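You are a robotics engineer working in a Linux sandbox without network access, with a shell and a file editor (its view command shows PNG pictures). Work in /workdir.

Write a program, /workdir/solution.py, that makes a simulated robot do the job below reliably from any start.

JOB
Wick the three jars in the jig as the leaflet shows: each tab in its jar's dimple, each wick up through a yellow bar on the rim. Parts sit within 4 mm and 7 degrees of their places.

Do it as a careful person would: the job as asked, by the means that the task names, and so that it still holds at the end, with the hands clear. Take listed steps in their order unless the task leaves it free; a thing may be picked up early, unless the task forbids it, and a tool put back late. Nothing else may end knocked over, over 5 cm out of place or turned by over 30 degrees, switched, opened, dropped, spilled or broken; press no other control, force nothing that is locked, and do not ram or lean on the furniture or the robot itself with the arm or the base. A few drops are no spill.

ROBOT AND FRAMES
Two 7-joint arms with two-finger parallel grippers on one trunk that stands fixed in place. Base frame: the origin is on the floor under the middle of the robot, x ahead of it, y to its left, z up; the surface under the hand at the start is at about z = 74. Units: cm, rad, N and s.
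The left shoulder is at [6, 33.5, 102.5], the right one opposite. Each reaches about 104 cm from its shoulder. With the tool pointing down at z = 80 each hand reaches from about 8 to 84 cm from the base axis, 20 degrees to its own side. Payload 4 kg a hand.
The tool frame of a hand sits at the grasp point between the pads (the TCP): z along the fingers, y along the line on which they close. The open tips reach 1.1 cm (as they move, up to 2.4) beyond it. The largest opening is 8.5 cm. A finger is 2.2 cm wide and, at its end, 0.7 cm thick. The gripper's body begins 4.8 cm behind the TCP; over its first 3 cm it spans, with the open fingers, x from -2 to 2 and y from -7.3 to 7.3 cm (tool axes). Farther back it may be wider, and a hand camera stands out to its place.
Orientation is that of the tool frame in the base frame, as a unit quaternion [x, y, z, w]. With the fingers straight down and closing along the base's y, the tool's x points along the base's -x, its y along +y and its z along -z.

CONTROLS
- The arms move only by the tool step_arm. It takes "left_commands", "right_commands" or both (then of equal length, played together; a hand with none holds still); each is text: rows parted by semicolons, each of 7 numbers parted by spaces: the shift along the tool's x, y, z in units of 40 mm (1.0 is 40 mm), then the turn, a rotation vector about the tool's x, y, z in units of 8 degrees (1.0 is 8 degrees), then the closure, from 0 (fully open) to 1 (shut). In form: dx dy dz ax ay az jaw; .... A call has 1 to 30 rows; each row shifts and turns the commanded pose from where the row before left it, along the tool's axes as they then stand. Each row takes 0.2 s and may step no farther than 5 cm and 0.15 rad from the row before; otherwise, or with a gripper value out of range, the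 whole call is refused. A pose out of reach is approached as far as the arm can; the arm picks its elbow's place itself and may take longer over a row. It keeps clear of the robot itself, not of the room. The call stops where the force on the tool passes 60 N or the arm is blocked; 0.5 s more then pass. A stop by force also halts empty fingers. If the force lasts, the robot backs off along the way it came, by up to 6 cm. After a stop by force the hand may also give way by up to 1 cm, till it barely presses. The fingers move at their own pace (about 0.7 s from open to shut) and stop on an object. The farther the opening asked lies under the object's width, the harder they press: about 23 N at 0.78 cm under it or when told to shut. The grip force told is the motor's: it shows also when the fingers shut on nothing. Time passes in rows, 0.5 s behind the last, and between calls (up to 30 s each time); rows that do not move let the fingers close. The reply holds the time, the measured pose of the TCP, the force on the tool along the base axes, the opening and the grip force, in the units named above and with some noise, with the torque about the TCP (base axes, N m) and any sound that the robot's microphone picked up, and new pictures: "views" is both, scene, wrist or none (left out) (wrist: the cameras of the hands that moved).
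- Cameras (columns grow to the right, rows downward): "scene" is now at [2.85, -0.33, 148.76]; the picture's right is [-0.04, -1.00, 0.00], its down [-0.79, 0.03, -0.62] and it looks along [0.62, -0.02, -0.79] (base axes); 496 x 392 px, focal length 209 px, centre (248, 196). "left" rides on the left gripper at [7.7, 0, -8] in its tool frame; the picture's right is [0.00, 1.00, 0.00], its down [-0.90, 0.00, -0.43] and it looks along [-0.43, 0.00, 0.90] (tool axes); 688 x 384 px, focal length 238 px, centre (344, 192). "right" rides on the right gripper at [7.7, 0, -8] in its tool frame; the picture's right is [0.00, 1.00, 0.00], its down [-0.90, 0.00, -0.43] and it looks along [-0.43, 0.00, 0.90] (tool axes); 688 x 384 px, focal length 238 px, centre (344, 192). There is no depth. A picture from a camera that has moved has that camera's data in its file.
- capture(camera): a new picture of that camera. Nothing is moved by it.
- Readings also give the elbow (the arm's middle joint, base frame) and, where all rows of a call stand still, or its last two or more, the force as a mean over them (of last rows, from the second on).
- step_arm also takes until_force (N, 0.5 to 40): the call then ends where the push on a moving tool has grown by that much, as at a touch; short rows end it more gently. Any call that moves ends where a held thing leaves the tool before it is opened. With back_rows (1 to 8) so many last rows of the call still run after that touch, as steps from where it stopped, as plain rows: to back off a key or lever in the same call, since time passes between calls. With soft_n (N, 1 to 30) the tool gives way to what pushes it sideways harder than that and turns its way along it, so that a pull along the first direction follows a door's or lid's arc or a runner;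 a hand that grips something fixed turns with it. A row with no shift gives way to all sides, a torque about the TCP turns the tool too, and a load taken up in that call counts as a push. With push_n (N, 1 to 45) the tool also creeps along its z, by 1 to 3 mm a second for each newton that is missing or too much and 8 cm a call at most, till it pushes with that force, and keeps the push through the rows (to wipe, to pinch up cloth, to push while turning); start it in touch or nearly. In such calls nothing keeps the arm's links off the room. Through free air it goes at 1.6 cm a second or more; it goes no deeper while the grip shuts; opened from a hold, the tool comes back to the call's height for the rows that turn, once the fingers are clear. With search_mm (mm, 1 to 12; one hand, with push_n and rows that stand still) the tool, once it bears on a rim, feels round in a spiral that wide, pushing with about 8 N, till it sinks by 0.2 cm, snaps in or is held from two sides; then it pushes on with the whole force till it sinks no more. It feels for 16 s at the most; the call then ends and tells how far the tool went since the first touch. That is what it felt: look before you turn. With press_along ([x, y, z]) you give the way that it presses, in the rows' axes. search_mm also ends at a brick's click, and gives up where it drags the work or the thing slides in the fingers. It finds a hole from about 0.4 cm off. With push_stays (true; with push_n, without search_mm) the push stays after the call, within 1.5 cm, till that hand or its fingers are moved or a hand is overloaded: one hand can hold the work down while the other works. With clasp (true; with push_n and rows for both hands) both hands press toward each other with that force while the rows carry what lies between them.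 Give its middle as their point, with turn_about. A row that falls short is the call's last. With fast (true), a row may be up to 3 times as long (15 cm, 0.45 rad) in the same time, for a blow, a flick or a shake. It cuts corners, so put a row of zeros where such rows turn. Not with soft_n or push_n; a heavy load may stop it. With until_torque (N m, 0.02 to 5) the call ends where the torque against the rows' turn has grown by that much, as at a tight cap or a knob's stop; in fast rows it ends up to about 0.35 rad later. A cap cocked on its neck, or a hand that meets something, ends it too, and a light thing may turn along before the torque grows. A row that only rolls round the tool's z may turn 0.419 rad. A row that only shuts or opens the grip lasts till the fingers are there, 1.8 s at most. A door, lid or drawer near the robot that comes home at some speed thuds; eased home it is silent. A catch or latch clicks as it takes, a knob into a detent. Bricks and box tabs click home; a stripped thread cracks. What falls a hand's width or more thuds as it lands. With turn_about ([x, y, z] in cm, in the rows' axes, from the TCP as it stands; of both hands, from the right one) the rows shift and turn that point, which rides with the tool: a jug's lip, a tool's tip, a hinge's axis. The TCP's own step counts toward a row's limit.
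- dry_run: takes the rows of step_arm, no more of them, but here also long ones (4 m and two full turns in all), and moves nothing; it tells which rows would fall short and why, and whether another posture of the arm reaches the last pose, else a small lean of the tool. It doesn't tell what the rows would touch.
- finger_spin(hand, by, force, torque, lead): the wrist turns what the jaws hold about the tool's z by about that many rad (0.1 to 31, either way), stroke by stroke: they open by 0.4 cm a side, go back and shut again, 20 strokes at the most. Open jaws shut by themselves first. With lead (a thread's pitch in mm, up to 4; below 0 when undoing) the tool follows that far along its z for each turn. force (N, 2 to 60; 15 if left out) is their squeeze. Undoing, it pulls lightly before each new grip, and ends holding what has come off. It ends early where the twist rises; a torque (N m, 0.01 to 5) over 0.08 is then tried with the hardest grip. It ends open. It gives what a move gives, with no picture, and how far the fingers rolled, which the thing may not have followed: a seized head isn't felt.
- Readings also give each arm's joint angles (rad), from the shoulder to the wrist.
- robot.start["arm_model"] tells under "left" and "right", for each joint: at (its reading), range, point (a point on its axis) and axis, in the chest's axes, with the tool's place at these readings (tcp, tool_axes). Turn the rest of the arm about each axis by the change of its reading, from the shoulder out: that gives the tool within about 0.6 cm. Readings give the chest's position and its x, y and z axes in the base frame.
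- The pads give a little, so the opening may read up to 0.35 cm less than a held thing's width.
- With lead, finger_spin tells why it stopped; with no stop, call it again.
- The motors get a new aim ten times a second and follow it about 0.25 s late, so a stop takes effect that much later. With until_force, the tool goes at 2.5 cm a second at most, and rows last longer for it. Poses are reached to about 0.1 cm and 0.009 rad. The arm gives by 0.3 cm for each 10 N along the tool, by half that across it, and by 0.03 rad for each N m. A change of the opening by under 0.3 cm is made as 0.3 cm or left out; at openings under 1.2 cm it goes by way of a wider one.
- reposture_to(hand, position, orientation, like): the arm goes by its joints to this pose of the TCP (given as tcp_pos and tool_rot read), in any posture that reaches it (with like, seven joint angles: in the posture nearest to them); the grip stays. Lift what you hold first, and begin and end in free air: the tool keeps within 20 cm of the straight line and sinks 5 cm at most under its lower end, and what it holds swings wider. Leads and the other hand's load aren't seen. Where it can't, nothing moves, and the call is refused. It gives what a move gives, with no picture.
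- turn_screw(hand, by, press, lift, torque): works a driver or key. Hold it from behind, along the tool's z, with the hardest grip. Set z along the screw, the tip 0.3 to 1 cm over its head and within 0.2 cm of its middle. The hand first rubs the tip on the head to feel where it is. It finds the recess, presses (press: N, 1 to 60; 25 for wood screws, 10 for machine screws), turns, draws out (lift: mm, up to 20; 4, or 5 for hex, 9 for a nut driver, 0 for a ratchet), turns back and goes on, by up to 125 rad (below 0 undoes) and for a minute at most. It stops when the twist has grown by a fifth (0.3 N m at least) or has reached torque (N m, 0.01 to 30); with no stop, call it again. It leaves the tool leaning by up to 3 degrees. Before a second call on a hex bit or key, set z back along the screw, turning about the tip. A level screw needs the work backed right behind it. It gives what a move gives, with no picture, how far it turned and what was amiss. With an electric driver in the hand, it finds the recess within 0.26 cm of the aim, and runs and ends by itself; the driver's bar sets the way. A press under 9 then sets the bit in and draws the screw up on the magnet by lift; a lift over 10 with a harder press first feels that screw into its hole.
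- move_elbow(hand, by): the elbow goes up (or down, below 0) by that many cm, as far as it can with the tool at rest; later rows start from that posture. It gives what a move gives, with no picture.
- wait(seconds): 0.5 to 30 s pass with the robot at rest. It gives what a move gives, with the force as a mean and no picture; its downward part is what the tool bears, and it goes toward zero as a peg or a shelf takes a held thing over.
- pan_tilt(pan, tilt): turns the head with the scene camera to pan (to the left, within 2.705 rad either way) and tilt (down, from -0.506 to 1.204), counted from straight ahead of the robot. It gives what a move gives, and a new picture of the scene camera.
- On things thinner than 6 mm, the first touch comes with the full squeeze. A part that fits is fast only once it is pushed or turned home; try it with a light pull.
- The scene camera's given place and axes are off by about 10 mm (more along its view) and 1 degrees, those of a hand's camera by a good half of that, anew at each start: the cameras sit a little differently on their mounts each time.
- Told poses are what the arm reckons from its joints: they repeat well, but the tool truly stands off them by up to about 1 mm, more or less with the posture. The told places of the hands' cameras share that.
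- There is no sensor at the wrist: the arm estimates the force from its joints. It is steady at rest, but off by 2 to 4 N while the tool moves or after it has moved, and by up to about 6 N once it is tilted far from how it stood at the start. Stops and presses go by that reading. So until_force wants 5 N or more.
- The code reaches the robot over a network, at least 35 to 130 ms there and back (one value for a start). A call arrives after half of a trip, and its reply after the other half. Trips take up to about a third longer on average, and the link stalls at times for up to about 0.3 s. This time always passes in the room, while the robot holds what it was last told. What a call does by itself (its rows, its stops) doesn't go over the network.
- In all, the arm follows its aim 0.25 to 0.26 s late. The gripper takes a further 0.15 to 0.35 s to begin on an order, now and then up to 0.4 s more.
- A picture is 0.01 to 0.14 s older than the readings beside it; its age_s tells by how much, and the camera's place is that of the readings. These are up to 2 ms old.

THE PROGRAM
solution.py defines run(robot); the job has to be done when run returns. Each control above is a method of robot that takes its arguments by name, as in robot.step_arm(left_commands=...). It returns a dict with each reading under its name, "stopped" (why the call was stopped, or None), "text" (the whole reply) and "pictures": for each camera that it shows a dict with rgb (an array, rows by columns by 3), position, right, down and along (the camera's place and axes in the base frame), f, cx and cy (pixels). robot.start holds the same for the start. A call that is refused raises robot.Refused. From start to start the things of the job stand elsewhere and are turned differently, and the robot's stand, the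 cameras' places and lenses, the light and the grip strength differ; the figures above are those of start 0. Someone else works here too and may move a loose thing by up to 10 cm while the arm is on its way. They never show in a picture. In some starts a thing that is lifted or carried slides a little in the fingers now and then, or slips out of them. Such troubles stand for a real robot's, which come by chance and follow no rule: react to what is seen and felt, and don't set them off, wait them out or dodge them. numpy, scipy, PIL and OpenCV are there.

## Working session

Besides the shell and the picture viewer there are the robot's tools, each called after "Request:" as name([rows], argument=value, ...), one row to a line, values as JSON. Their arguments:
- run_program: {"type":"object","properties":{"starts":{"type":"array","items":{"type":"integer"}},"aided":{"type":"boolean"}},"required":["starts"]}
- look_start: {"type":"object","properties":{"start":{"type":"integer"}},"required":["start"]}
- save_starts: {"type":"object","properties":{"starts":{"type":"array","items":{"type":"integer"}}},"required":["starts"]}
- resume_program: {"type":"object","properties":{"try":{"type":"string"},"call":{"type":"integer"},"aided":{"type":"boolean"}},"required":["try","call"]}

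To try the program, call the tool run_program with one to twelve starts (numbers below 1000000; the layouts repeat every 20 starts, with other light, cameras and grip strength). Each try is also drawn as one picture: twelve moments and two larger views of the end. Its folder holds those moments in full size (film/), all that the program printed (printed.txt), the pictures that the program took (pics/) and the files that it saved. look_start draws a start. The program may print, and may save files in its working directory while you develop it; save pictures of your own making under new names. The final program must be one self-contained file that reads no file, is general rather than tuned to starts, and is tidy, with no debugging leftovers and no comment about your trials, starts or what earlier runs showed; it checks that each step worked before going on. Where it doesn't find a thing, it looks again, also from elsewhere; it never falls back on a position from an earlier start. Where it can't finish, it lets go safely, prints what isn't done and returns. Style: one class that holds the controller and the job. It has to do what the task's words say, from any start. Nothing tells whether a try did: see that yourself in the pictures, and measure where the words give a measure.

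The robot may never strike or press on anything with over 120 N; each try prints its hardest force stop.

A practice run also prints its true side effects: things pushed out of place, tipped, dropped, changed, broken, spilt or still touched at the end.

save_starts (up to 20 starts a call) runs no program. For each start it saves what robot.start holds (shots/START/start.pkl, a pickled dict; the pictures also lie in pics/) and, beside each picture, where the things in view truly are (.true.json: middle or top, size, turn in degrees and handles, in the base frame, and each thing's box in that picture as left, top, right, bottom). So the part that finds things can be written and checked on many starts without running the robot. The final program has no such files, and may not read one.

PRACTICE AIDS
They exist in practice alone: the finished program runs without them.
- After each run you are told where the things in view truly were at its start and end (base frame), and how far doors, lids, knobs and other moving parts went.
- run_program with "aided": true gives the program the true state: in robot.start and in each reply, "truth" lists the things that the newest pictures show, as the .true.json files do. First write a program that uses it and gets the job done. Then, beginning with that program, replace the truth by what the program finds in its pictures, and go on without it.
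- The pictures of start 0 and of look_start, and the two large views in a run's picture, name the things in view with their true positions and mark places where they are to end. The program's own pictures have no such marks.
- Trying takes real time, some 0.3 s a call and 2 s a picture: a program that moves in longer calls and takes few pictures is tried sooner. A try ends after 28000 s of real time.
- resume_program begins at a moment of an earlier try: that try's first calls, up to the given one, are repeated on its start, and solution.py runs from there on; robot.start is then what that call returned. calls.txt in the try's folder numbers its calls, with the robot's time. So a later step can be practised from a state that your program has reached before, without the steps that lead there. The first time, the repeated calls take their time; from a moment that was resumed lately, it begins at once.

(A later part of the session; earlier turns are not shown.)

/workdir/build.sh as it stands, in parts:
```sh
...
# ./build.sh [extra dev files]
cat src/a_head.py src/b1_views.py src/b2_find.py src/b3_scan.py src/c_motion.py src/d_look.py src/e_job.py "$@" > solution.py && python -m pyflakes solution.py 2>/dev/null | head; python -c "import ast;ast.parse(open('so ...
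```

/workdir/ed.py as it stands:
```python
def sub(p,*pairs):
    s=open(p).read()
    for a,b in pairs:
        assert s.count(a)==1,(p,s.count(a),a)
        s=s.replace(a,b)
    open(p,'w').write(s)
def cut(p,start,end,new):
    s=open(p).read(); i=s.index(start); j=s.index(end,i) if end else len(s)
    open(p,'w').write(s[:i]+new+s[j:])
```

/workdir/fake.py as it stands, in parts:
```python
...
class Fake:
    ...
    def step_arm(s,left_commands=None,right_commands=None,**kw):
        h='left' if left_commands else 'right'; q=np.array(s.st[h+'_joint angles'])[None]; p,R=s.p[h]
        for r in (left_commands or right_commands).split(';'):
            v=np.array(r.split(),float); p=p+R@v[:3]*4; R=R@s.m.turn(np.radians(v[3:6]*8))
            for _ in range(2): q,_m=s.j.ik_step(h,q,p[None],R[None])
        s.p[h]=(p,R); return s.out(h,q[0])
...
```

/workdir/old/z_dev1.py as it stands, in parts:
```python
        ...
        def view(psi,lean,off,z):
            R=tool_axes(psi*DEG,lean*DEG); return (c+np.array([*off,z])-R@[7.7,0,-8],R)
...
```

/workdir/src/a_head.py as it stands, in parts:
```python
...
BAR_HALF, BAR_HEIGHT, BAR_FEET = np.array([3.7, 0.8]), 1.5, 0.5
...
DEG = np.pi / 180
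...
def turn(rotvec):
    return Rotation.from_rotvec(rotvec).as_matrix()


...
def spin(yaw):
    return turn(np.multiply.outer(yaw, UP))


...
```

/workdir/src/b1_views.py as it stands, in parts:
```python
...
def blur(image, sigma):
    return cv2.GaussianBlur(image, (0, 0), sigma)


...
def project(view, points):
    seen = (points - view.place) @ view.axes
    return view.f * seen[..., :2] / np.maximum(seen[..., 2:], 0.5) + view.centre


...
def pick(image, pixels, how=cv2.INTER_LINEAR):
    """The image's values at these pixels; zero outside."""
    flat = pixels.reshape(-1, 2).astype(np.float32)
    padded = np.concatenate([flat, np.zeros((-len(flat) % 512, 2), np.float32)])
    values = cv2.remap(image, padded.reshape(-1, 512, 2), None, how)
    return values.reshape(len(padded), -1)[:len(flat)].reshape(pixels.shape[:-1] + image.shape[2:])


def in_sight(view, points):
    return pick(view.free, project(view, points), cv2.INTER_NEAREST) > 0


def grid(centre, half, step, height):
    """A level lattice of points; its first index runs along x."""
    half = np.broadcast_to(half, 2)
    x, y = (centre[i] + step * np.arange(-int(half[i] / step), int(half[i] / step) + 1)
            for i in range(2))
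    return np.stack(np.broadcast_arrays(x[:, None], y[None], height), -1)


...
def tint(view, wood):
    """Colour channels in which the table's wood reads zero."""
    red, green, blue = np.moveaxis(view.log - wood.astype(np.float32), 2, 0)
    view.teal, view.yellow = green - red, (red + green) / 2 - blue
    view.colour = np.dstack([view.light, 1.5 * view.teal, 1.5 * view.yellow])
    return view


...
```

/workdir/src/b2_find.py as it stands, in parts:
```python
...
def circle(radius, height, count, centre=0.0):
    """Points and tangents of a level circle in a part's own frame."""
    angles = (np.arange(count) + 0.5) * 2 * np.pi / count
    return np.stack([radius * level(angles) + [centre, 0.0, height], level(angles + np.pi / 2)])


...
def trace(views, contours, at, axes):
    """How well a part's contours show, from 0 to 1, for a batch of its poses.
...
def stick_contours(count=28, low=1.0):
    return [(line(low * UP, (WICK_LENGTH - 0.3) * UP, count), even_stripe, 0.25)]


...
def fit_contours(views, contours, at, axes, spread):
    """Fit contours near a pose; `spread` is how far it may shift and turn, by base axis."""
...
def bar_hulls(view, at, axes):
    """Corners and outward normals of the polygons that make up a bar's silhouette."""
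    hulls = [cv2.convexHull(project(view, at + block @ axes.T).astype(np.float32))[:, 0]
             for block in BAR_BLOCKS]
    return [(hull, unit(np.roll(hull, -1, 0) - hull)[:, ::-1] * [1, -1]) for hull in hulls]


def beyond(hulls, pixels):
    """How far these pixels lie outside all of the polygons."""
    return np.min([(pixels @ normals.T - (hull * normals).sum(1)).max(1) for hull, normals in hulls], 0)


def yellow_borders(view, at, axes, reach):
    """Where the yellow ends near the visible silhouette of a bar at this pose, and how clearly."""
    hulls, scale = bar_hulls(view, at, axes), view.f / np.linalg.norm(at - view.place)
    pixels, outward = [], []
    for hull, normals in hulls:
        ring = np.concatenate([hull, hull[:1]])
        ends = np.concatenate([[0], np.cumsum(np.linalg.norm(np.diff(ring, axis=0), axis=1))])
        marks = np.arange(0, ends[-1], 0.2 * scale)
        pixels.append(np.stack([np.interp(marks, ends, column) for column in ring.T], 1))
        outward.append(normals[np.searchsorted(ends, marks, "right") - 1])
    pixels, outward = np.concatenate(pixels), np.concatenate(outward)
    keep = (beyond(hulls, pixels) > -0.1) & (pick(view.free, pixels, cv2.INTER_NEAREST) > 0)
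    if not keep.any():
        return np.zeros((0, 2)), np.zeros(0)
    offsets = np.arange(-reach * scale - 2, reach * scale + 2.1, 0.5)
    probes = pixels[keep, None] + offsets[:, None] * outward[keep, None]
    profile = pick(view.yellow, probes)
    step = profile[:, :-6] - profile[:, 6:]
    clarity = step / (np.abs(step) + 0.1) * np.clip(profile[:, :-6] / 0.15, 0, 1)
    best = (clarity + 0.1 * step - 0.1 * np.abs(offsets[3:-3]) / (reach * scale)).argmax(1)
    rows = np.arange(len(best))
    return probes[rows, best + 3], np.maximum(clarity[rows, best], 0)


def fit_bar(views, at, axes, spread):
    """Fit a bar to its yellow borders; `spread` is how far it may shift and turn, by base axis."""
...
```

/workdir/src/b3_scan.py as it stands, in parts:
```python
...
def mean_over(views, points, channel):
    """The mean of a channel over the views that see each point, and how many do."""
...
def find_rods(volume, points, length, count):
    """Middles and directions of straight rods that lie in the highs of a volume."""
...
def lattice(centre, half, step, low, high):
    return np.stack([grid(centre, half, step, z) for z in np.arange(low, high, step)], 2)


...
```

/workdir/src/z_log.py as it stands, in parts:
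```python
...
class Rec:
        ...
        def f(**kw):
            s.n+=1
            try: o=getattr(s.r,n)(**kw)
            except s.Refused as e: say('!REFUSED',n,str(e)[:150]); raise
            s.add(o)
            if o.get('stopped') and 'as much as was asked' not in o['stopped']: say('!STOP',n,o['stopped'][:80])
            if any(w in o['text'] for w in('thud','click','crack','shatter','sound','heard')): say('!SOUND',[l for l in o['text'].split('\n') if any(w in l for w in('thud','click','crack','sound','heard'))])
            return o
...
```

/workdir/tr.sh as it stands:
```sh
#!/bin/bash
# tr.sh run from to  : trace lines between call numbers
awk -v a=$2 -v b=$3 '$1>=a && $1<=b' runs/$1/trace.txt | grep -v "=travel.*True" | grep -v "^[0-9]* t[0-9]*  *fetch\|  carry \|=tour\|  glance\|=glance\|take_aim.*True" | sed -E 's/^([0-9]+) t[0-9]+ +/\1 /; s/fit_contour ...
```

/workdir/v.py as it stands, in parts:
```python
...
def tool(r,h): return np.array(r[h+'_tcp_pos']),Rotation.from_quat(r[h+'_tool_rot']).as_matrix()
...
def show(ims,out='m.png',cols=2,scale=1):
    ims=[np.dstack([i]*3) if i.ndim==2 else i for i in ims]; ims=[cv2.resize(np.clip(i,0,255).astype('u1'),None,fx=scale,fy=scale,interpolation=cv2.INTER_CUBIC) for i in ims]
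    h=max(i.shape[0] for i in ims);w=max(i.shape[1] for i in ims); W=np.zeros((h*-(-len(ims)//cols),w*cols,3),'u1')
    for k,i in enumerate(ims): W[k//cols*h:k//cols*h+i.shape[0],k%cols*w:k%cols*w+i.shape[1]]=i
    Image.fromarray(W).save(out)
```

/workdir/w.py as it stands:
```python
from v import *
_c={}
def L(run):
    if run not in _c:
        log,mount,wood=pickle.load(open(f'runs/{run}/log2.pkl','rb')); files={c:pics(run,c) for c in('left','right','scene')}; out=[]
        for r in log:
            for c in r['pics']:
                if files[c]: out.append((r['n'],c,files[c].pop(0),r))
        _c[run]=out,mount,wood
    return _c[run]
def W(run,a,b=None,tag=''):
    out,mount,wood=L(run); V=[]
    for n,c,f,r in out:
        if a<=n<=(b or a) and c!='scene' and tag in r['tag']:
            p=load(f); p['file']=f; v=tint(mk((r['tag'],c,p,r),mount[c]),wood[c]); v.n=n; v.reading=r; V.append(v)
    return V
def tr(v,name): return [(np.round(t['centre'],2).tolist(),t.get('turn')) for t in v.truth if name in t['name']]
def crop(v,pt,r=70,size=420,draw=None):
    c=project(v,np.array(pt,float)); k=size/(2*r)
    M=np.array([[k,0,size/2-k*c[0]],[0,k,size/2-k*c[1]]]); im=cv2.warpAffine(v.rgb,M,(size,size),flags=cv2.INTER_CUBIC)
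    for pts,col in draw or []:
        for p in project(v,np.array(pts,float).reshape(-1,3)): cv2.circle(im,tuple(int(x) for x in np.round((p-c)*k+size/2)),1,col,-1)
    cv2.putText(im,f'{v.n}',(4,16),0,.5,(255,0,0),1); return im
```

```bash
cd /workdir && grep -n "find_bars\|note bar" runs/011_start19/trace.txt | cut -c1-330; ./tr.sh 011_start19 308 333 | grep -v "tour\|scan\|note\|find_"; sed -n '183,190p' runs/011_start14/calls.txt | cut -c1-200
```

```text
28:17 t46   =find_bars ([56.27 -39.52 74.40] <t0.0y-165.0> 0.97) ([56.67 -31.63 74.40] <t0.0y96.7> 0.97) ([56.27 -39.50 74.40] <t0.0y15.6> 0.96) ([59.03 -21.74 75.14] <t27.6y-0.8> 0.68)
29:17 t46   =note bar bar[56.27 -39.52 74.40]t0y-165
30:17 t46   =note bar bar[56.67 -31.63 74.40]t0y97
31:17 t46   =note bar bar[59.03 -21.74 75.14]t28y-1
353:285 t486     =find_bars ([47.43 -9.42 80.51] <t0.0y-90.1> 0.96) ([55.82 -9.31 82.51] <t180.0y-89.7> 0.95) ([47.43 -9.50 80.51] <t0.0y-90.0> 0.94) ([44.01 -24.20 74.00] <t0.0y92.2> 0.91) ([56.58 -9.37 80.51] <t0.0y-107.7> 0.40)
354:285 t486     =note bar bar[44.01 -24.20 74.00]t0y92
429:344 t584     =find_bars ([55.79 -9.56 80.51] <t0.0y91.4> 0.91) ([47.35 -9.59 80.51] <t0.0y90.5> 0.88) ([54.00 4.03 74.80] <t90.0y90.6> 0.88)
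430:344 t584     =note bar bar[54.00 4.03 74.80]t90y91
471:377 t668     =find_bars ([47.41 -9.53 80.51] <t0.0y92.3> 0.95) ([41.40 3.94 74.00] <t0.0y82.8> 0.94) ([41.38 3.90 74.00] <t0.0y82.7> 0.92) ([47.95 -12.69 81.90] <t131.0y116.2> 0.57) ([56.26 -11.01 81.71] <t83.8y128.0> 0.52)
472:377 t668     =note bar bar[41.40 3.94 74.00]t0y83
308 =fit_bar ([64.25 -9.12 85.10] <t0.0y90.4> 0.67)
308 =fc ([55.66 -9.34 74.00] <t0.0y0.3> 0.69)
309 bring [64.22 -9.22 81.80] -> [64.22 -9.28 84.48] 6 True
310 =fit_bar ([64.37 -9.74 84.48] <t0.1y90.4> 0.66)
310 =fc ([55.69 -9.32 74.00] <t0.0y0.3> 0.70)
311 bring [64.25 -9.21 84.48] -> [64.25 -9.21 84.48]  True
312 bring [64.25 -9.21 79.50] -> [64.32 -9.16 84.47] 6 True
312 =touch_down 3.97
313 bring [64.32 -9.16 85.27] -> [64.32 -9.16 85.27]  True
314 bring [64.25 -8.96 85.27] -> [64.25 -8.96 85.27]  True
315 bring [64.25 -8.96 79.50] -> [64.25 -8.98 84.48] 6 True
315 =touch_down 3.98
316 bring [64.25 -8.98 85.28] -> [64.25 -8.98 85.28]  True
317 bring [64.25 -9.46 85.28] -> [64.25 -9.46 85.28]  True
318 bring [64.25 -9.46 79.50] -> [64.15 -9.42 84.46] 6 True
318 =touch_down 3.96
319 bring [64.15 -9.42 85.26] -> [64.15 -9.42 85.26]  True
320 bring [64.50 -9.21 85.26] -> [64.50 -9.21 85.26]  True
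321 bring [64.50 -9.21 79.50] -> [64.58 -9.26 84.45] 6 True
321 =touch_down 3.95
322 bring [64.58 -9.26 85.25] -> [64.58 -9.26 85.25]  True
323 bring [64.00 -9.21 85.25] -> [64.00 -9.21 85.25]  True
324 bring [64.00 -9.21 79.50] -> [64.00 -9.23 84.47] 6 True
324 =touch_down 3.97
325 bring [64.00 -9.23 85.27] -> [64.00 -9.23 85.27]  True
325 =lower_into False
325 !put_down
332 !search right bar [53.09 4.05 74.76]
183 319.1 s step_arm
184 319.9 s step_arm
185 321.3 s step_arm
186 322.2 s step_arm
187 323.4 s step_arm
188 324.5 s step_arm
189 326.1 s step_arm
190 326.9 s step_arm
```

```bash
cd /workdir && ./tr.sh 011_start19 292 308 | grep -v "tour\|scan\|note\|find_"; python - <<'E'
from w import *
V=W('011_start19',296,310)
for v in V: print(v.n,v.tag,[(np.round(t['centre'],2).tolist(),t['yaw'],t['tilt']) for t in v.truth if ('bar' in t['name'] and (t['centre'][0]>60 or t['centre'][1]<-15) )or ('wick' in t['name'] and t['centre'][0]>63.5)],np.round(v.tool[0],2),v.gap)
ims=[crop(v,v.tool[0],r=110) for v in V[-3:]]
V=W('011_start19',1,17); ims+=[crop(v,[59,-21.4,75],r=50) for v in V[:3]]
show(ims,'o.png',3)
V=W('011_start12',88,106)
for v in V: print(v.n,v.tag,tr(v,'jar tray'),np.round(v.tool[0],1))
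E
```

```text
292 =fc ([55.65 -9.38 74.00] <t0.0y0.2> 0.60)
292 =fc ([64.22 -9.28 75.20] <t0.3y-60.0> 0.62)
292 =fc ([64.23 -9.41 75.80] <t1.0y0.0> 0.62)
292 =wick_is_seated slot1 True
292 =fc ([55.72 -9.45 75.20] <t0.1y-59.7> 0.47)
292 =fit_bar ([55.84 -9.48 80.66] <t2.4y90.0> 0.94)
292 =fc ([55.77 -9.50 75.96] 0.88)
292 =bar_is_seated slot0 True
292 =fc ([47.11 -9.54 75.20] <t0.1y-59.6> 0.44)
292 =fit_bar ([47.47 -9.53 80.46] <t1.0y90.3> 0.99)
292 =fc ([47.50 -9.50 75.76] 0.35)
292 =bar_is_seated slot-1 True
292 =inspect True
292 tackle bar slot1
292 =plan_seating right bar[44.01 -24.20 74.00]t0y92 slot1 plan(w7.4 A2 l15 B0 l15 to[64.22 -9.28 80.50] c0.3/3.5)
294 =fit_bar ([44.02 -24.20 74.00] <t0.0y92.4> 0.79)
296 =fit_bar ([44.08 -24.11 74.00] <t0.0y91.6> 0.71)
298 =fit_bar ([44.09 -24.23 74.00] <t0.0y91.6> 0.58)
300 =fetch True
304 =fit_bar ([47.66 -22.09 85.41] <t0.0y92.2> 0.66)
305 lower_into slot1
306 =fit_bar ([64.28 -9.76 85.41] <t0.0y90.4> 0.68)
306 =fc ([55.67 -9.36 74.00] <t0.0y0.2> 0.69)
307 bring [64.24 -9.26 85.10] -> [64.24 -9.26 85.10] 6 True
308 =fit_bar ([64.25 -9.12 85.10] <t0.0y90.4> 0.67)
308 =fc ([55.66 -9.34 74.00] <t0.0y0.3> 0.69)
296 carry/fetch [([44.2, -24.2, 74.8], -88.0, 90), ([64.1, -9.4, 80.1], -60.0, 0)] [ 43.66 -24.2   79.06] 8.47
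298 carry/fetch [([44.2, -24.2, 74.8], -88.0, 90), ([64.1, -9.4, 80.1], -60.0, 0)] [ 43.76 -24.15  75.89] 8.47
304 tackle/carry [([47.6, -21.7, 86.1], -88.0, 90), ([64.1, -9.4, 80.1], -60.0, 0)] [ 47.21 -21.66  87.28] 7.38
306 lower_into/take_aim [([64.3, -9.4, 86.2], -90.0, 90), ([64.1, -9.4, 80.1], -60.0, 0), ([90.2, -2.6, 87.3], -93.0, 0)] [63.86 -9.3  87.36] 7.38
308 lower_into/take_aim [([64.3, -9.4, 85.9], -90.0, 90), ([64.1, -9.4, 80.1], -60.0, 0), ([90.2, -2.6, 87.3], -93.0, 0)] [63.87 -9.29 87.05] 7.38
310 lower_into/take_aim [([64.4, -9.4, 85.3], -90.0, 90), ([64.1, -9.4, 80.1], -60.0, 0), ([90.2, -2.6, 87.3], -93.0, 0)] [63.9  -9.29 86.39] 7.38
88 carry/glance [([63.2, 30.3, 74.6], None)] [54.7  2.8 91.4]
90 carry/glance [([63.2, 30.3, 74.6], None)] [48.  -8.1 91.5]
92 carry/fetch [([63.2, 30.3, 74.6], None)] [60.3 36.1 91.5]
95 carry/fetch [([63.2, 30.3, 74.6], None)] [60.5 36.2 83.7]
97 carry/fetch [([63.2, 30.3, 74.6], None)] [60.5 36.2 79.2]
103 tackle/carry [([58.8, 17.2, 74.6], None)] [52.6  8.8 82.4]
105 lower_into/take_aim [([58.8, 17.2, 74.6], None)] [49.6 -1.3 82.4]
```

View /workdir/o.png

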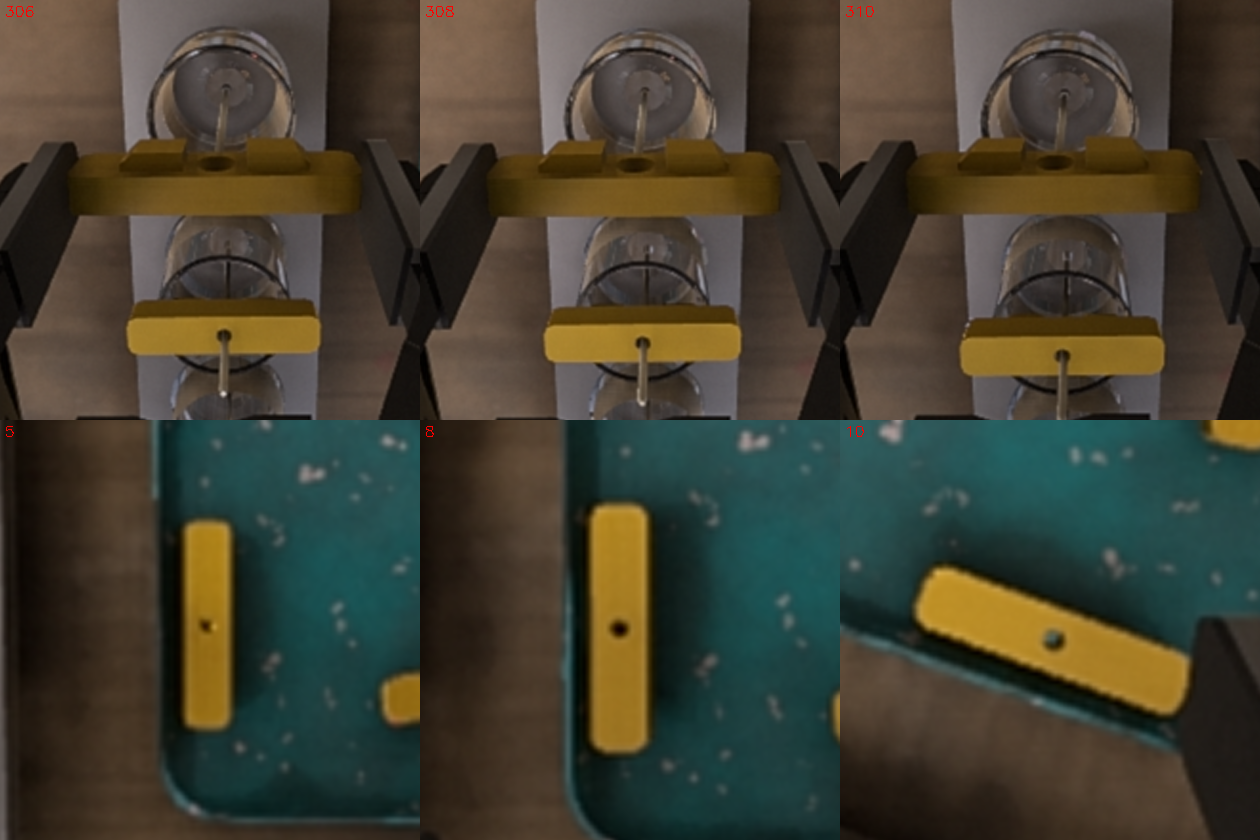

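```bash
cd /workdir && cat > t21.py <<'E'
from w import *
def quarters(V,spot,yaw,support):
    flat=spin(yaw); out=[]
    for q in range(4):
        roll=turn([q*np.pi/2,0,0]); rest=[*spot[:2],support+(BAR_HALF[1] if q%2 else BAR_HEIGHT/2)]
        out.append(fit_bar(V,rest-(flat@roll)[:,2]*BAR_HEIGHT/2,flat@roll,(1,1,0,0,0,0.3)))
    return out
if __name__=='__main__':
    V=W('011_start19',1,17); V=[v for v in V if v.hand=='right'][-6:]
    print([round(f[2],2) for f in quarters(V,[59,-21.4],-1*DEG,74.4)],[round(f[2],2) for f in quarters(V,[59,-21.4],-1*DEG,74)])
    points = lattice([58.8,-29], 18, 0.4, 74, 86)
    share, count = mean_over(V, points, lambda view: (view.yellow > 0.3).astype(np.float32))
    volume = ndimage.gaussian_filter(((share > 0.75) & (count > 1)).astype(np.float32), 1.2)
    print(*[(np.round(a,2),np.round(b,2)) for a,b in find_rods(volume,points,7.4,8)],sep='\n')
    V=W('011_start19',274,285); print(len(V)); F=quarters(V,[44.2,-24.2],92*DEG,74); print([round(f[2],2) for f in F])
    ims=[crop(v,[44.2,-24.2,74.8],r=45,size=300) for v in V]
    for n in(294,296,298):
        V=W('011_start19',n); print(n,[round(f[2],2) for f in quarters(V,[44.2,-24.2],92*DEG,74)]); ims.append(crop(V[0],[44.2,-24.2,74.8],r=45 if n==294 else 100,size=300))
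    show(ims,'o.png',4)
E
python t21.py; grep -n "note tray" runs/011_start19/trace.txt
```

```text
[np.float64(0.67), np.float64(0.59), np.float64(0.65), np.float64(0.61)] [np.float64(0.7), np.float64(0.66), np.float64(0.72), np.float64(0.6)]
(array([ 59.16, -21.4 ,  75.9 ]), array([ 0.91,  0.  , -0.41]))
(array([ 56.18, -39.98,  74.  ]), array([0.96, 0.27, 0.  ]))
(array([ 56.7 , -31.71,  75.47]), array([-0.1 ,  0.92,  0.39]))
(array([ 59.15, -21.  ,  74.  ]), array([1., 0., 0.]))
5
[np.float64(0.91), np.float64(0.83), np.float64(0.89), np.float64(0.85)]
294 [np.float64(0.78), np.float64(0.88), np.float64(0.78), np.float64(0.92)]
296 [np.float64(0.71), np.float64(0.59), np.float64(0.74), np.float64(0.91)]
298 [np.float64(0.58), np.float64(0.72), np.float64(0.67), np.float64(0.96)]
17:17 t46  =note tray tray[62.88 -32.00 74.00]t0y90
46:33 t92  =note tray tray[64.52 30.44 74.00]t0y101
```

View /workdir/o.png

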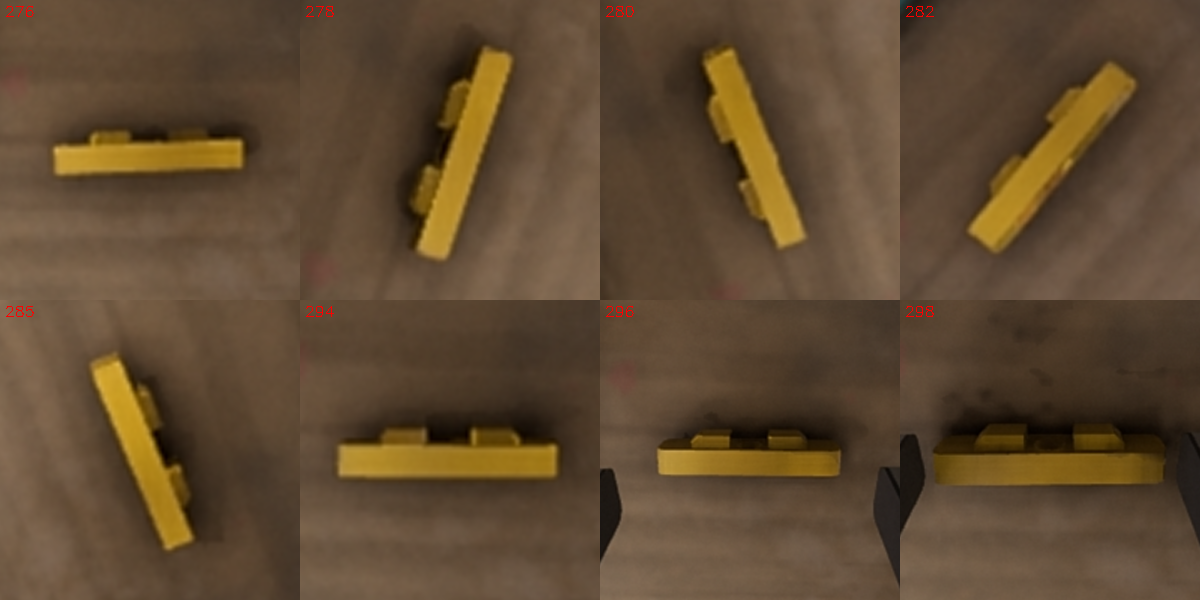

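```bash
cd /workdir && cat > t22.py <<'E'
from t21 import *
V=W('011_start19',1,17); V=[v for v in V if v.hand=='right'][-6:]
at,ax,s=quarters(V,[59,-21.4],-1*DEG,74.4)[0]; print(at,s)
ims=[]
for v in V:
    print(v.n,[(np.round(t['centre'],2).tolist(),t['yaw'],t['tilt']) for t in v.truth if 'bar' in t['name'] and t['centre'][1]>-25])
    p,c=yellow_borders(v,at,ax,.25); cc=project(v,at+[0,0,1]); r=45;k=300/90
    im=crop(v,at+[0,0,1],r=r,size=300)
    for q,w in zip(p,c): cv2.circle(im,tuple(int(x) for x in np.round((q-cc)*k+150)),1,(255,0,0) if w<.5 else (0,255,0),-1)
    ims.append(im)
show(ims,'o.png',3)
E
python t22.py
```

```text
[ 59.02211271 -21.18669099  74.4       ] 0.6706433146266136
5 [([59.0, -21.4, 75.1], -1.0, 0)]
8 [([59.0, -21.4, 75.1], -1.0, 0)]
10 [([59.0, -21.4, 75.1], -1.0, 0)]
12 [([59.0, -21.4, 75.1], -1.0, 0)]
14 [([59.0, -21.4, 75.1], -1.0, 0)]
17 [([59.0, -21.4, 75.1], -1.0, 0)]
```

View /workdir/o.png

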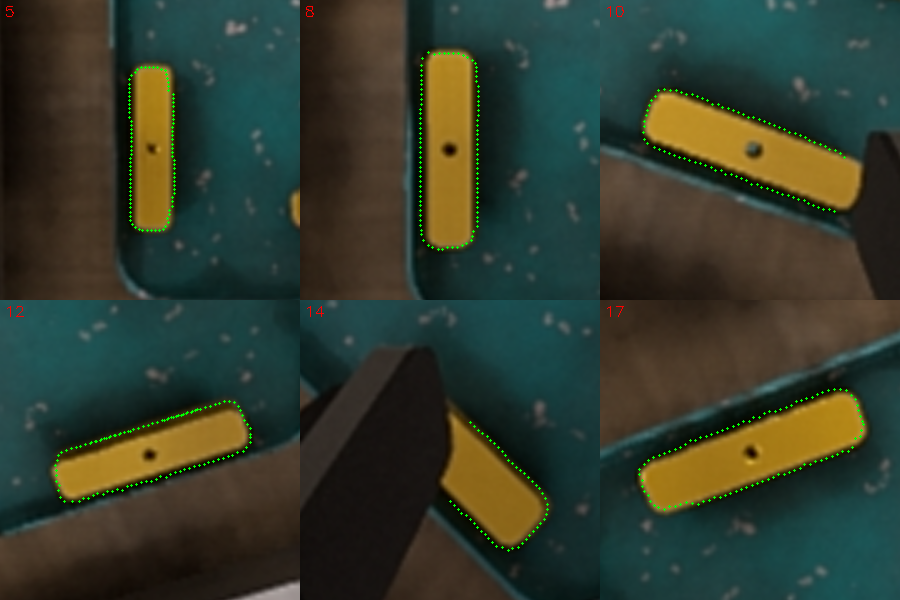

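```bash
cd /workdir && cat > t22.py <<'E'
from t21 import *
V=W('011_start19',1,17); V=[v for v in V if v.hand=='right'][-6:]
np.set_printoptions(precision=2,suppress=True,linewidth=200)
for y in(-21.4,-21.19):
  at=np.array([59,y,74.4]);ax=spin(-1*DEG)
  for v in V:
    p,c=yellow_borders(v,at,ax,.4); d=beyond(bar_hulls(v,at,ax),p); print(v.n,len(p),np.percentile(d,[0,10,50,90,100]),c.mean().round(2),[np.linalg.norm(np.roll(h,-1,0)-h,axis=1).min().round(4) for h,_ in bar_hulls(v,at,ax)])
for k in range(1,7): print(k,fit_bar(V[k-1:k],np.array([59,-21.4,74.4]),ax,(1,1,0,0,0,.3))[::2])
print(fit_bar(V,np.array([59,-21.4,74.4]),ax,(1,1,1,.3,.3,.3)))
E
python t22.py
```

```text
5 92 [0.02 0.02 1.02 2.02 2.52] 0.9 [np.float32(0.5622), np.float32(0.7222), np.float32(1.2075)]
8 95 [-0.41  0.09  0.09  3.09  3.09] 0.91 [np.float32(1.8861), np.float32(1.7545), np.float32(1.7342)]
10 83 [-0.29  0.21  0.21  3.21  3.71] 0.9 [np.float32(1.7758), np.float32(2.6775), np.float32(1.9328)]
12 109 [-1.26 -1.02 -0.02  2.98  2.98] 0.89 [np.float32(2.0799), np.float32(3.5651), np.float32(3.645)]
14 51 [-0.69 -0.19 -0.19  3.31  3.31] 0.9 [np.float32(2.5998), np.float32(3.1583), np.float32(3.78)]
17 94 [-0.4  0.1  0.6  3.1  3.6] 0.91 [np.float32(1.0769), np.float32(1.002), np.float32(0.7121)]
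5 92 [0.02 0.02 1.02 2.52 2.52] 0.9 [np.float32(0.5868), np.float32(0.7392), np.float32(1.2176)]
8 95 [0.1 0.6 1.1 1.6 2.1] 0.91 [np.float32(1.9327), np.float32(1.8026), np.float32(1.7826)]
10 83 [0.21 0.71 1.71 2.21 2.21] 0.9 [np.float32(1.8347), np.float32(2.7134), np.float32(1.9821)]
12 109 [-0.05 -0.01  0.49  1.49  1.99] 0.9 [np.float32(2.0684), np.float32(3.5972), np.float32(3.6735)]
14 48 [0.31 0.31 0.81 1.31 1.81] 0.9 [np.float32(2.6034), np.float32(3.2186), np.float32(3.8343)]
17 94 [0.1  0.25 1.6  2.6  3.1 ] 0.91 [np.float32(1.0485), np.float32(0.9482), np.float32(0.6642)]
1 (array([ 59.  , -21.25,  74.4 ]), np.float64(0.6911672445288574))
2 (array([ 59.03, -21.16,  74.4 ]), np.float64(0.6187258526701144))
3 (array([ 59.12, -21.2 ,  74.4 ]), np.float64(0.5728177193226858))
4 (array([ 59.02, -21.11,  74.4 ]), np.float64(0.8878038301297169))
5 (array([ 58.93, -21.34,  74.4 ]), np.float64(0.8466873262669019))
6 (array([ 59.09, -21.28,  74.4 ]), np.float64(0.5670439376619802))
(array([ 59.02, -21.75,  75.11]), array([[ 1.  ,  0.03, -0.02],
       [-0.02,  0.88,  0.47],
       [ 0.03, -0.47,  0.88]]), np.float64(0.876096736084352))
```

```bash
cd /workdir && cat > t23.py <<'E'
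# dataset of far views of bars lying on table/tray: small crops kept in a pickle-free generator
from t21 import *
import sys
def groups(runs):
    for run in runs:
        out,mount,wood=L(run); cur=[]; G=[]
        for n,c,f,r in out:
            if c=='right' and r['tag'] in('survey/tour','search/tour'):
                if cur and n-cur[-1]>4: G.append(cur); cur=[]
                cur.append(n)
        if cur: G.append(cur)
        for g in G[:4]:
            V=[v for v in W(run,g[0],g[-1],'tour') if v.hand=='right'][-6:]
            bars=[]
            for v in V[::-1]:
                for t in v.truth:
                    if 'bar' in t['name'] and t['centre'][2]<75.3 and all(np.linalg.norm(np.subtract(t['centre'],u['centre']))>.5 for u in bars) and sum(in_sight(w,np.array([t['centre']]))[0] and np.linalg.norm((w.place-t['centre'])[:2])<22 for w in V)>=4: bars.append(t)
            if g is not G[0]: bars=[b for b in bars if b['tilt']>45]
            if bars: yield run,g[0],V,bars
        _c.clear()
from w import _c
RUNS=[os.path.basename(p) for p in sorted(glob.glob('runs/01[01]_*'))]
def retint(v,wood,off):
    lg=np.log(blur(v.rgb.astype(np.float32),0.6)+off); r,g,b=np.moveaxis(lg,2,0); return (r+g)/2-b
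if __name__=='__main__':
  offs=[float(a) for a in sys.argv[1:]]; R={o:[] for o in offs}
  for run,n,V,bars in groups(RUNS):
    pts=grid((55.,0.),(22.,45.),1.,74.)
    for off in offs:
        Y=[retint(v,None,off) for v in V]
        ref=np.median(np.concatenate([pick(y,project(v,pts))[in_sight(v,pts)&(pick(v.teal,project(v,pts))<.15)] for v,y in zip(V,Y)]))
        for v,y in zip(V,Y): v.yellow=(y-ref).astype('f4')
        for t in bars:
            c=np.array(t['centre']); F=quarters(V,c,t['yaw']*DEG,74.4 if c[2]>74.95 else 74.); s=np.array([f[2] for f in F]); side=t['tilt']>45
            good=max(s[1],s[3]) if side else s[0]; k=list(s).index(good)
            R[off].append((side,good,good-(max(s[0],s[2]) if side else max(s[1],s[3])),good-(min(s[1],s[3]) if side else s[2]),np.linalg.norm((F[k][0]+F[k][1][:,2]*.75-c)[:2])))
  for off in offs:
    A=np.array(R[off]); 
    for side in(0,1):
        B=A[A[:,0]==side]; print(off,'side' if side else 'up',len(B),'score',np.percentile(B[:,1],[0,10,50]).round(2),'vs other class',np.percentile(B[:,2],[0,10,50]).round(2),'vs flipped',np.percentile(B[:,3],[0,10,50]).round(2),'err',np.percentile(B[:,4],[50,100]).round(2))
E
time (python t23.py 12 25 > o1.txt & python t23.py 45 80 > o2.txt; wait); cat o1.txt o2.txt
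```

```text
12.0 up 39 score [0.67 0.92 0.96] vs other class [0.06 0.13 0.19] vs flipped [0.02 0.05 0.08] err [0.06 0.21]
12.0 side 6 score [0.85 0.87 0.89] vs other class [-0.07 -0.02  0.09] vs flipped [0.02 0.06 0.16] err [0.09 0.16]
25.0 up 39 score [0.76 0.95 0.98] vs other class [0.13 0.16 0.21] vs flipped [0.05 0.06 0.08] err [0.06 0.19]
25.0 side 6 score [0.9  0.91 0.91] vs other class [0.   0.03 0.12] vs flipped [0.09 0.12 0.18] err [0.09 0.16]
45.0 up 39 score [0.82 0.97 0.99] vs other class [0.16 0.18 0.23] vs flipped [0.05 0.05 0.09] err [0.06 0.18]
45.0 side 6 score [0.86 0.86 0.93] vs other class [0.07 0.09 0.14] vs flipped [0.15 0.17 0.2 ] err [0.08 0.18]
80.0 up 39 score [0.87 0.98 0.99] vs other class [0.16 0.18 0.24] vs flipped [0.04 0.06 0.08] err [0.06 0.18]
80.0 side 6 score [0.74 0.75 0.92] vs other class [0.11 0.12 0.13] vs flipped [0.17 0.18 0.21] err [0.08 0.2 ]
real	0m14.818s
user	0m28.927s
sys	0m0.356s
```

```bash
cd /workdir && python - <<'E'
from ed import *
sub('src/b1_views.py',('''    view.colour = np.dstack([view.light, 1.5 * view.teal, 1.5 * view.yellow])
''','''    view.colour = np.dstack([view.light, 1.5 * view.teal, 1.5 * view.yellow])
    view.bright_yellow = np.log((np.exp((red + green) / 2) + 35) / (np.exp(blue) + 35))
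'''))
sub('src/b2_find.py',('pick(view.yellow, probes)','pick(view.bright_yellow, probes)'))
E
sed -i 's/for v,y in zip(V,Y): v.yellow=.*/for v in V: r_,g_,b_=np.moveaxis(v.log-L(run)[2]["right"].astype("f4"),2,0); v.bright_yellow=np.log((np.exp((r_+g_)\/2)+off)\/(np.exp(b_)+off))/' t23.py
(python t23.py 20 35 > o1.txt & python t23.py 50 70 > o2.txt; wait); cat o1.txt o2.txt; cat t12.py
```

```text
20.0 up 39 score [0.76 0.96 0.98] vs other class [0.13 0.15 0.21] vs flipped [0.05 0.05 0.07] err [0.06 0.18]
20.0 side 6 score [0.9  0.9  0.91] vs other class [-0.01  0.03  0.11] vs flipped [0.08 0.11 0.18] err [0.09 0.16]
35.0 up 39 score [0.79 0.97 0.99] vs other class [0.15 0.17 0.22] vs flipped [0.04 0.05 0.07] err [0.06 0.18]
35.0 side 6 score [0.87 0.88 0.91] vs other class [0.02 0.05 0.12] vs flipped [0.11 0.14 0.18] err [0.08 0.17]
50.0 up 39 score [0.82 0.97 0.99] vs other class [0.16 0.18 0.23] vs flipped [0.04 0.05 0.07] err [0.06 0.18]
50.0 side 6 score [0.84 0.84 0.91] vs other class [0.04 0.07 0.13] vs flipped [0.13 0.15 0.19] err [0.08 0.17]
70.0 up 39 score [0.84 0.97 0.99] vs other class [0.16 0.18 0.23] vs flipped [0.04 0.05 0.07] err [0.06 0.18]
70.0 side 6 score [0.78 0.79 0.91] vs other class [0.07 0.09 0.13] vs flipped [0.15 0.16 0.2 ] err [0.08 0.18]
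from w import *
import v as vv, collections
rng=np.random.default_rng(0); R=collections.defaultdict(list); bad=[]
for run,hi in (('008_start1',280),('009_start5',484),('009_start6',330),('009_start8',566),('009_start13',416),('009_start7',17),('009_start17',17)):
    for n,c,f,r in L(run)[0]:
        if c!='right' or n>hi or ('tour' in r['tag'] and n>17 and n%3): continue
        v=None
        for t in r['truth']:
            if t['name']!='centring bar' or t['tilt']>2: continue
            at=np.array(t['centre'])-.75*UP; A=spin(t['yaw']*DEG); d=np.linalg.norm(at-r['pics'][c]['position'])
            if d>(42 if 'tour' in r['tag'] else 24): continue
            v=v or W(run,n)[0]
            if not in_sight(v,at+line((-2.8,0,1),(2.8,0,1),5)[0]@A.T).all(): continue
            held=r['right_grasp_force']>3 and np.linalg.norm(at-v.tool[0])<4
            a,B,s=fit_bar([v],at+[*rng.normal(0,.25,2),0],spin(rng.normal(0,.05))@A,(1,1,0,0,0,.3))
            e=(a-at)@A; key='held' if held else ('jar' if at[2]>79 else '')+('near' if d<13 else 'mid' if d<24 else 'far')
            R[key].append((e[0],e[1],wrap(bearing(B[:,0])-t['yaw']*DEG)/DEG,s,np.median(beyond(bar_hulls(v,a,B),yellow_borders(v,a,B,.25)[0]))))
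            if s<.55 or abs(e[1])>.35 or (abs(e[0])>.35 and not held): bad.append((run[4:],n,key,np.round(R[key][-1][:4],2).tolist()))
for k,a in R.items():
    a=np.array(a); print(k,len(a),'err95',np.round(np.percentile(abs(a[:,:3]),95,0),2),'max',np.round(abs(a[:,:3]).max(0),2),'score',np.round(np.percentile(a[:,3],[0,5,50]),2),'bias',np.round(a[:,4].mean(),2))
print(len(bad),bad[:14])
```

```bash
cd /workdir && sed -i 's/+ 35) \/ (np.exp(blue) + 35)/+ 50) \/ (np.exp(blue) + 50)/' src/b1_views.py && sed -i "s/^for run,hi in .*/for run,hi in (('009_start6',330),('011_start19',999),('011_start14',999),('011_start15',999),('011_start18',999),('010_start7',999),('011_start5',999)):/" t12.py && python t12.py; ./tr.sh 011_start14 346 362 | grep -v "tour" | tail -22;  ./tr.sh 011_start15 338 346 | grep -v "tour" | tail -8
```

```text
far 154 err95 [0.16 0.16 0.97] max [0.23 0.32 1.25] score [0.87 0.95 0.99] bias 0.09
mid 56 err95 [0.12 0.19 0.69] max [0.16 0.29 1.27] score [0.65 0.81 0.96] bias 0.19
near 18 err95 [0.09 0.11 0.48] max [0.11 0.15 0.49] score [0.77 0.86 0.93] bias 0.17
held 89 err95 [0.15 0.11 0.66] max [0.35 0.14 0.85] score [0.82 0.87 0.98] bias -0.04
jarmid 102 err95 [0.12 0.14 0.72] max [0.2  0.31 5.96] score [0.36 0.92 0.97] bias -0.13
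jarfar 30 err95 [0.15 0.14 1.2 ] max [0.17 0.17 1.51] score [0.89 0.95 0.97] bias 0.02
1 [('start19', 230, 'jarmid', [0.0, -0.31, -5.96, 0.36])]
347 =bar_is_seated slot-1 True
347 =carry True
347 =tackle True
347 inspect right
354 =fc ([54.01 -1.04 74.00] <t0.0y24.6> 0.58)
354 =fc ([61.76 2.37 75.20] <t0.1y-35.6> 0.48)
354 =fit_bar ([61.73 2.39 80.51] <t0.9y114.6> 0.96)
354 =fc ([61.73 2.36 75.81] 0.81)
354 =bar_is_seated slot1 True
354 =fc ([54.05 -1.06 75.20] <t0.1y-35.3> 0.46)
354 =fit_bar ([54.18 -1.01 80.51] <t1.3y114.8> 0.97)
354 =fc ([54.11 -1.02 75.81] 0.85)
354 =bar_is_seated slot0 True
354 =fc ([46.40 -4.55 75.20] <t0.2y-35.9> 0.54)
354 =fit_bar ([46.47 -4.64 80.52] <t0.7y114.6> 0.94)
354 =fc ([46.41 -4.61 75.82] 0.10)
354 !=bar_is_seated slot-1 False
361 =fc ([46.34 -4.62 75.20] <t0.2y-35.9> 0.45)
361 =fit_bar ([46.47 -4.64 80.49] <t1.4y114.8> 0.96)
361 =fc ([46.44 -4.66 75.79] 0.82)
361 =bar_is_seated slot-1 True
361 =inspect True
345 =fc ([56.13 -8.57 75.20] <t0.3y-82.8> 0.53)
345 =fit_bar ([56.42 -8.50 80.50] <t0.2y94.6> 0.95)
345 =fc ([56.43 -8.52 75.80] 0.88)
345 =bar_is_seated slot0 True
345 =fc ([47.57 -9.36 75.20] <t0.2y-23.0> 0.55)
345 =fit_bar ([47.70 -9.48 80.55] <t0.5y96.6> 0.98)
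345 =fc ([47.75 -9.45 75.85] 0.24)
345 !=bar_is_seated slot-1 False
```

```bash
cd /workdir && cat > t24.py <<'E'
from w import *
ims=[]
for run,a,b,p in(('011_start14',348,354,[46.47,-4.64]),('011_start15',339,345,[47.7,-9.48]),('011_start19',286,292,[47.47,-9.53])):
    V=W(run,a,b); at=np.array([*p,75.8])
    print([round(float(fit_contours([v],stick_contours(16,6.8),at,np.eye(3),(.12,.12,0,0,0,0))[2]),2) for v in V],[np.round(v.place-at) for v in V])
    ims+=[crop(v,at+[0,0,7],r=40,size=300,draw=[(at+stick_contours(3,6.8)[0][0][0],(255,0,0))]) for v in V]
show(ims,'o.png',3)
E
python t24.py
```

```text
[0.9, 0.89, -0.18] [array([ 4., -8., 27.]), array([-3.,  3., 27.]), array([ 4., 14., 27.])]
[0.0, 0.24, 0.35] [array([  5., -11.,  26.]), array([-2.,  0., 26.]), array([ 5., 11., 26.])]
[0.84, 0.35, 0.75] [array([  4., -11.,  28.]), array([-3., -1., 28.]), array([ 4., 10., 28.])]
```

View /workdir/o.png

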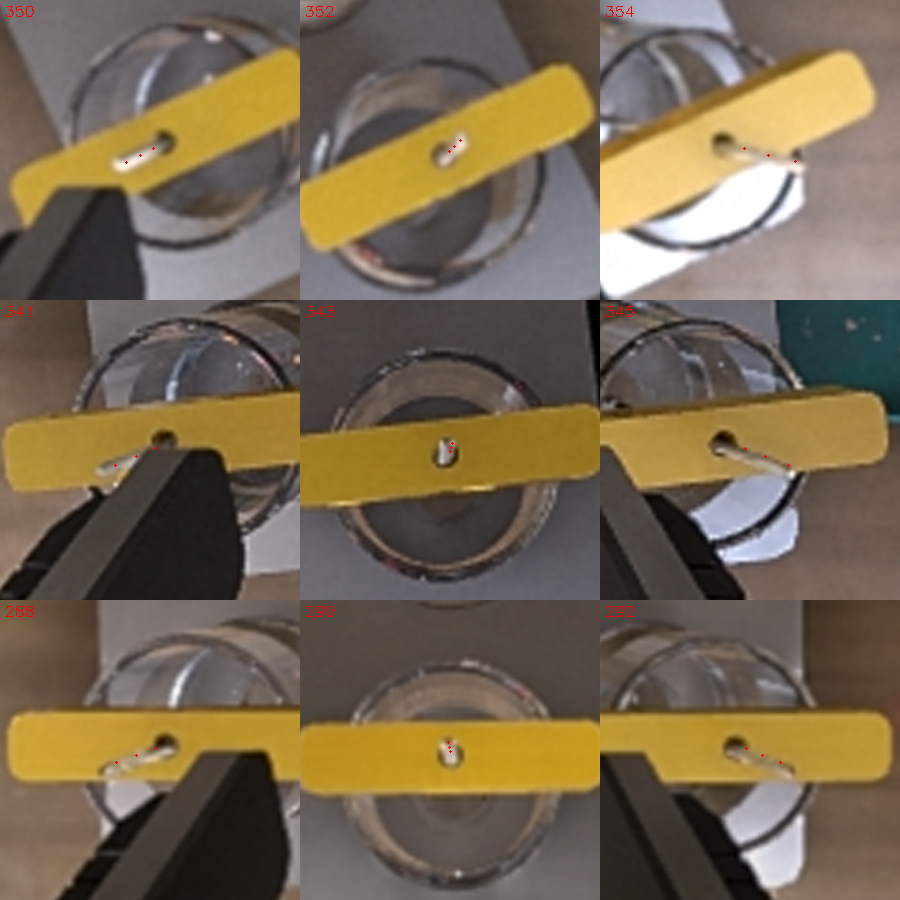

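```bash
cd /workdir && python - <<'E'
import glob,re,numpy as np
G={'glance':[],'far':[]}; W={'glance':[],'far':[]}; J={'glance':[],'far':[]}
for f in glob.glob('runs/01[01]_*/trace.txt'):
    Ls=open(f).read().split('\n'); last=''
    for i,l in enumerate(Ls):
        if '=glance' in l: last='glance'
        if '=tour' in l: last='far'
        sc=lambda s:float(re.findall(r'(-?[\d.]+)\)$',s)[0])
        try:
            if '=bar_is_seated' in l: G[last].append(sc(Ls[i-1]))
            if '=wick_is_seated' in l: W[last].append(sc(Ls[i-1]))
            if '=jar_is_seated' in l: J[last].append(sc(Ls[i-1]))
        except IndexError: pass
for n,D in(('thread',G),('wick',W),('jar',J)):
    for k,v in D.items(): print(n,k,len(v),np.sort(v)[:6],np.median(v))
E
```

```text
thread glance 40 [0.77 0.83 0.85 0.87 0.87 0.87] 0.9
thread far 58 [0.1  0.24 0.34 0.34 0.35 0.36] 0.82
wick glance 42 [0.56 0.6  0.6  0.6  0.61 0.61] 0.65
wick far 14 [0.58 0.58 0.6  0.62 0.62 0.62] 0.635
jar glance 42 [0.55 0.56 0.57 0.57 0.57 0.58] 0.64
jar far 52 [0.55 0.56 0.56 0.57 0.57 0.59] 0.65
```

```bash
cd /workdir && cat > solution.py <<'E'
def run(robot):
    s=robot.start; print(s['right_finger_gap'],s['right_grasp_force'],s['right_tcp_pos'])
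    import numpy as np
    from scipy.spatial.transform import Rotation as R
    A=R.from_quat(s['right_tool_rot']).as_matrix(); d=A.T@[0,0,1.9]/4
    r=robot.step_arm(right_commands=f'{d[0]} {d[1]} {d[2]} 0 0 0 1'); print(r['right_finger_gap'],r['right_grasp_force'],r['stopped'],r['right_tcp_pos'],r['right_ft_force'])
    for i in range(4):
        r=robot.step_arm(right_commands='0 0 0 0 0 0 1',views='wrist' if i==0 else 'none'); print(r['right_finger_gap'],r['right_grasp_force'],r['stopped'])
    print([t for t in r.get('truth',[]) if 'wick' in t['name'] and t['centre'][1]<-35])
E
```

```text
(no output)
```

Request:
resume_program(try="011_start14", call=185, aided=true)

```text
start 14: the program ran to its end; ended at 326 s after 5 calls; force stops 0; side effects: none; picture: runs/012_start14/film.png
truly, at the start (base frame, cm): jar jig middle [54.0, -1.1, 75.3], turned 25.0 degrees; candle jar middle [57.3, 26.6, 77.3], turned -175.0 degrees; tabbed wick middle [68.3, -25.0, 78.7], turned -90.0 degrees; centring bar middle [59.8, -27.5, 75.1], turned -161.0 degrees; candle jar middle [60.2, 35.9, 77.3], turned -81.0 degrees; tabbed wick middle [68.3, -32.0, 78.7], turned -90.0 degrees; centring bar middle [45.8, -29.9, 74.7], turned 73.0 degrees; candle jar middle [70.3, 29.3, 77.3], turned -95.0 degrees; tabbed wick middle [68.3, -39.0, 78.7], turned -90.0 degrees; centring bar middle [58.8, -38.5, 75.1], turned 7.0 degrees; wick tray middle [62.8, -32.0, 74.6], turned -90.0 degrees; jar tray middle [65.4, 30.3, 74.6], turned -95.0 degrees; wicking leaflet middle [90.0, -7.4, 87.3], turned -98.0 degrees
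truly, at the end (base frame, cm): jar jig middle [54.0, -1.1, 75.3], turned 25.0 degrees; candle jar middle [46.3, -4.6, 78.1], turned 149.0 degrees; tabbed wick middle [61.6, 2.3, 80.1], turned -65.0 degrees; centring bar middle [59.8, -27.5, 75.1], turned -161.0 degrees; candle jar middle [61.7, 2.4, 78.1], turned -117.0 degrees; tabbed wick middle [54.0, -1.0, 80.1], turned -65.0 degrees; centring bar middle [45.8, -29.9, 74.7], turned 73.0 degrees; candle jar middle [54.0, -1.0, 78.1], turned -131.0 degrees; tabbed wick middle [68.2, -39.0, 78.8], turned -90.0 degrees; centring bar middle [58.8, -38.5, 75.1], turned 7.0 degrees; wick tray middle [62.8, -32.0, 74.6], turned -90.0 degrees; braid reel middle [96.8, -51.0, 78.5], turned 90.0 degrees; wicking leaflet middle [90.0, -7.4, 87.3], turned -98.0 degrees; jar tray middle [65.4, 30.3, 74.6], turned -95.0 degrees
0.27 38.0 [67.34, -38.35, 83.19]
0.08 11.1 None [67.35, -38.38, 85.08] [0.4, -2.0, -1.6]
0.04 35.8 None
0.04 35.1 None
0.04 35.6 None
0.04 35.9 None
[{'name': 'tabbed wick', 'centre': [68.2, -39.0, 78.8], 'size': [2.0, 2.0, 8.6], 'yaw': -90.0, 'tilt': 1, 'foot_top_z': [74.4, 83.1]}]
```

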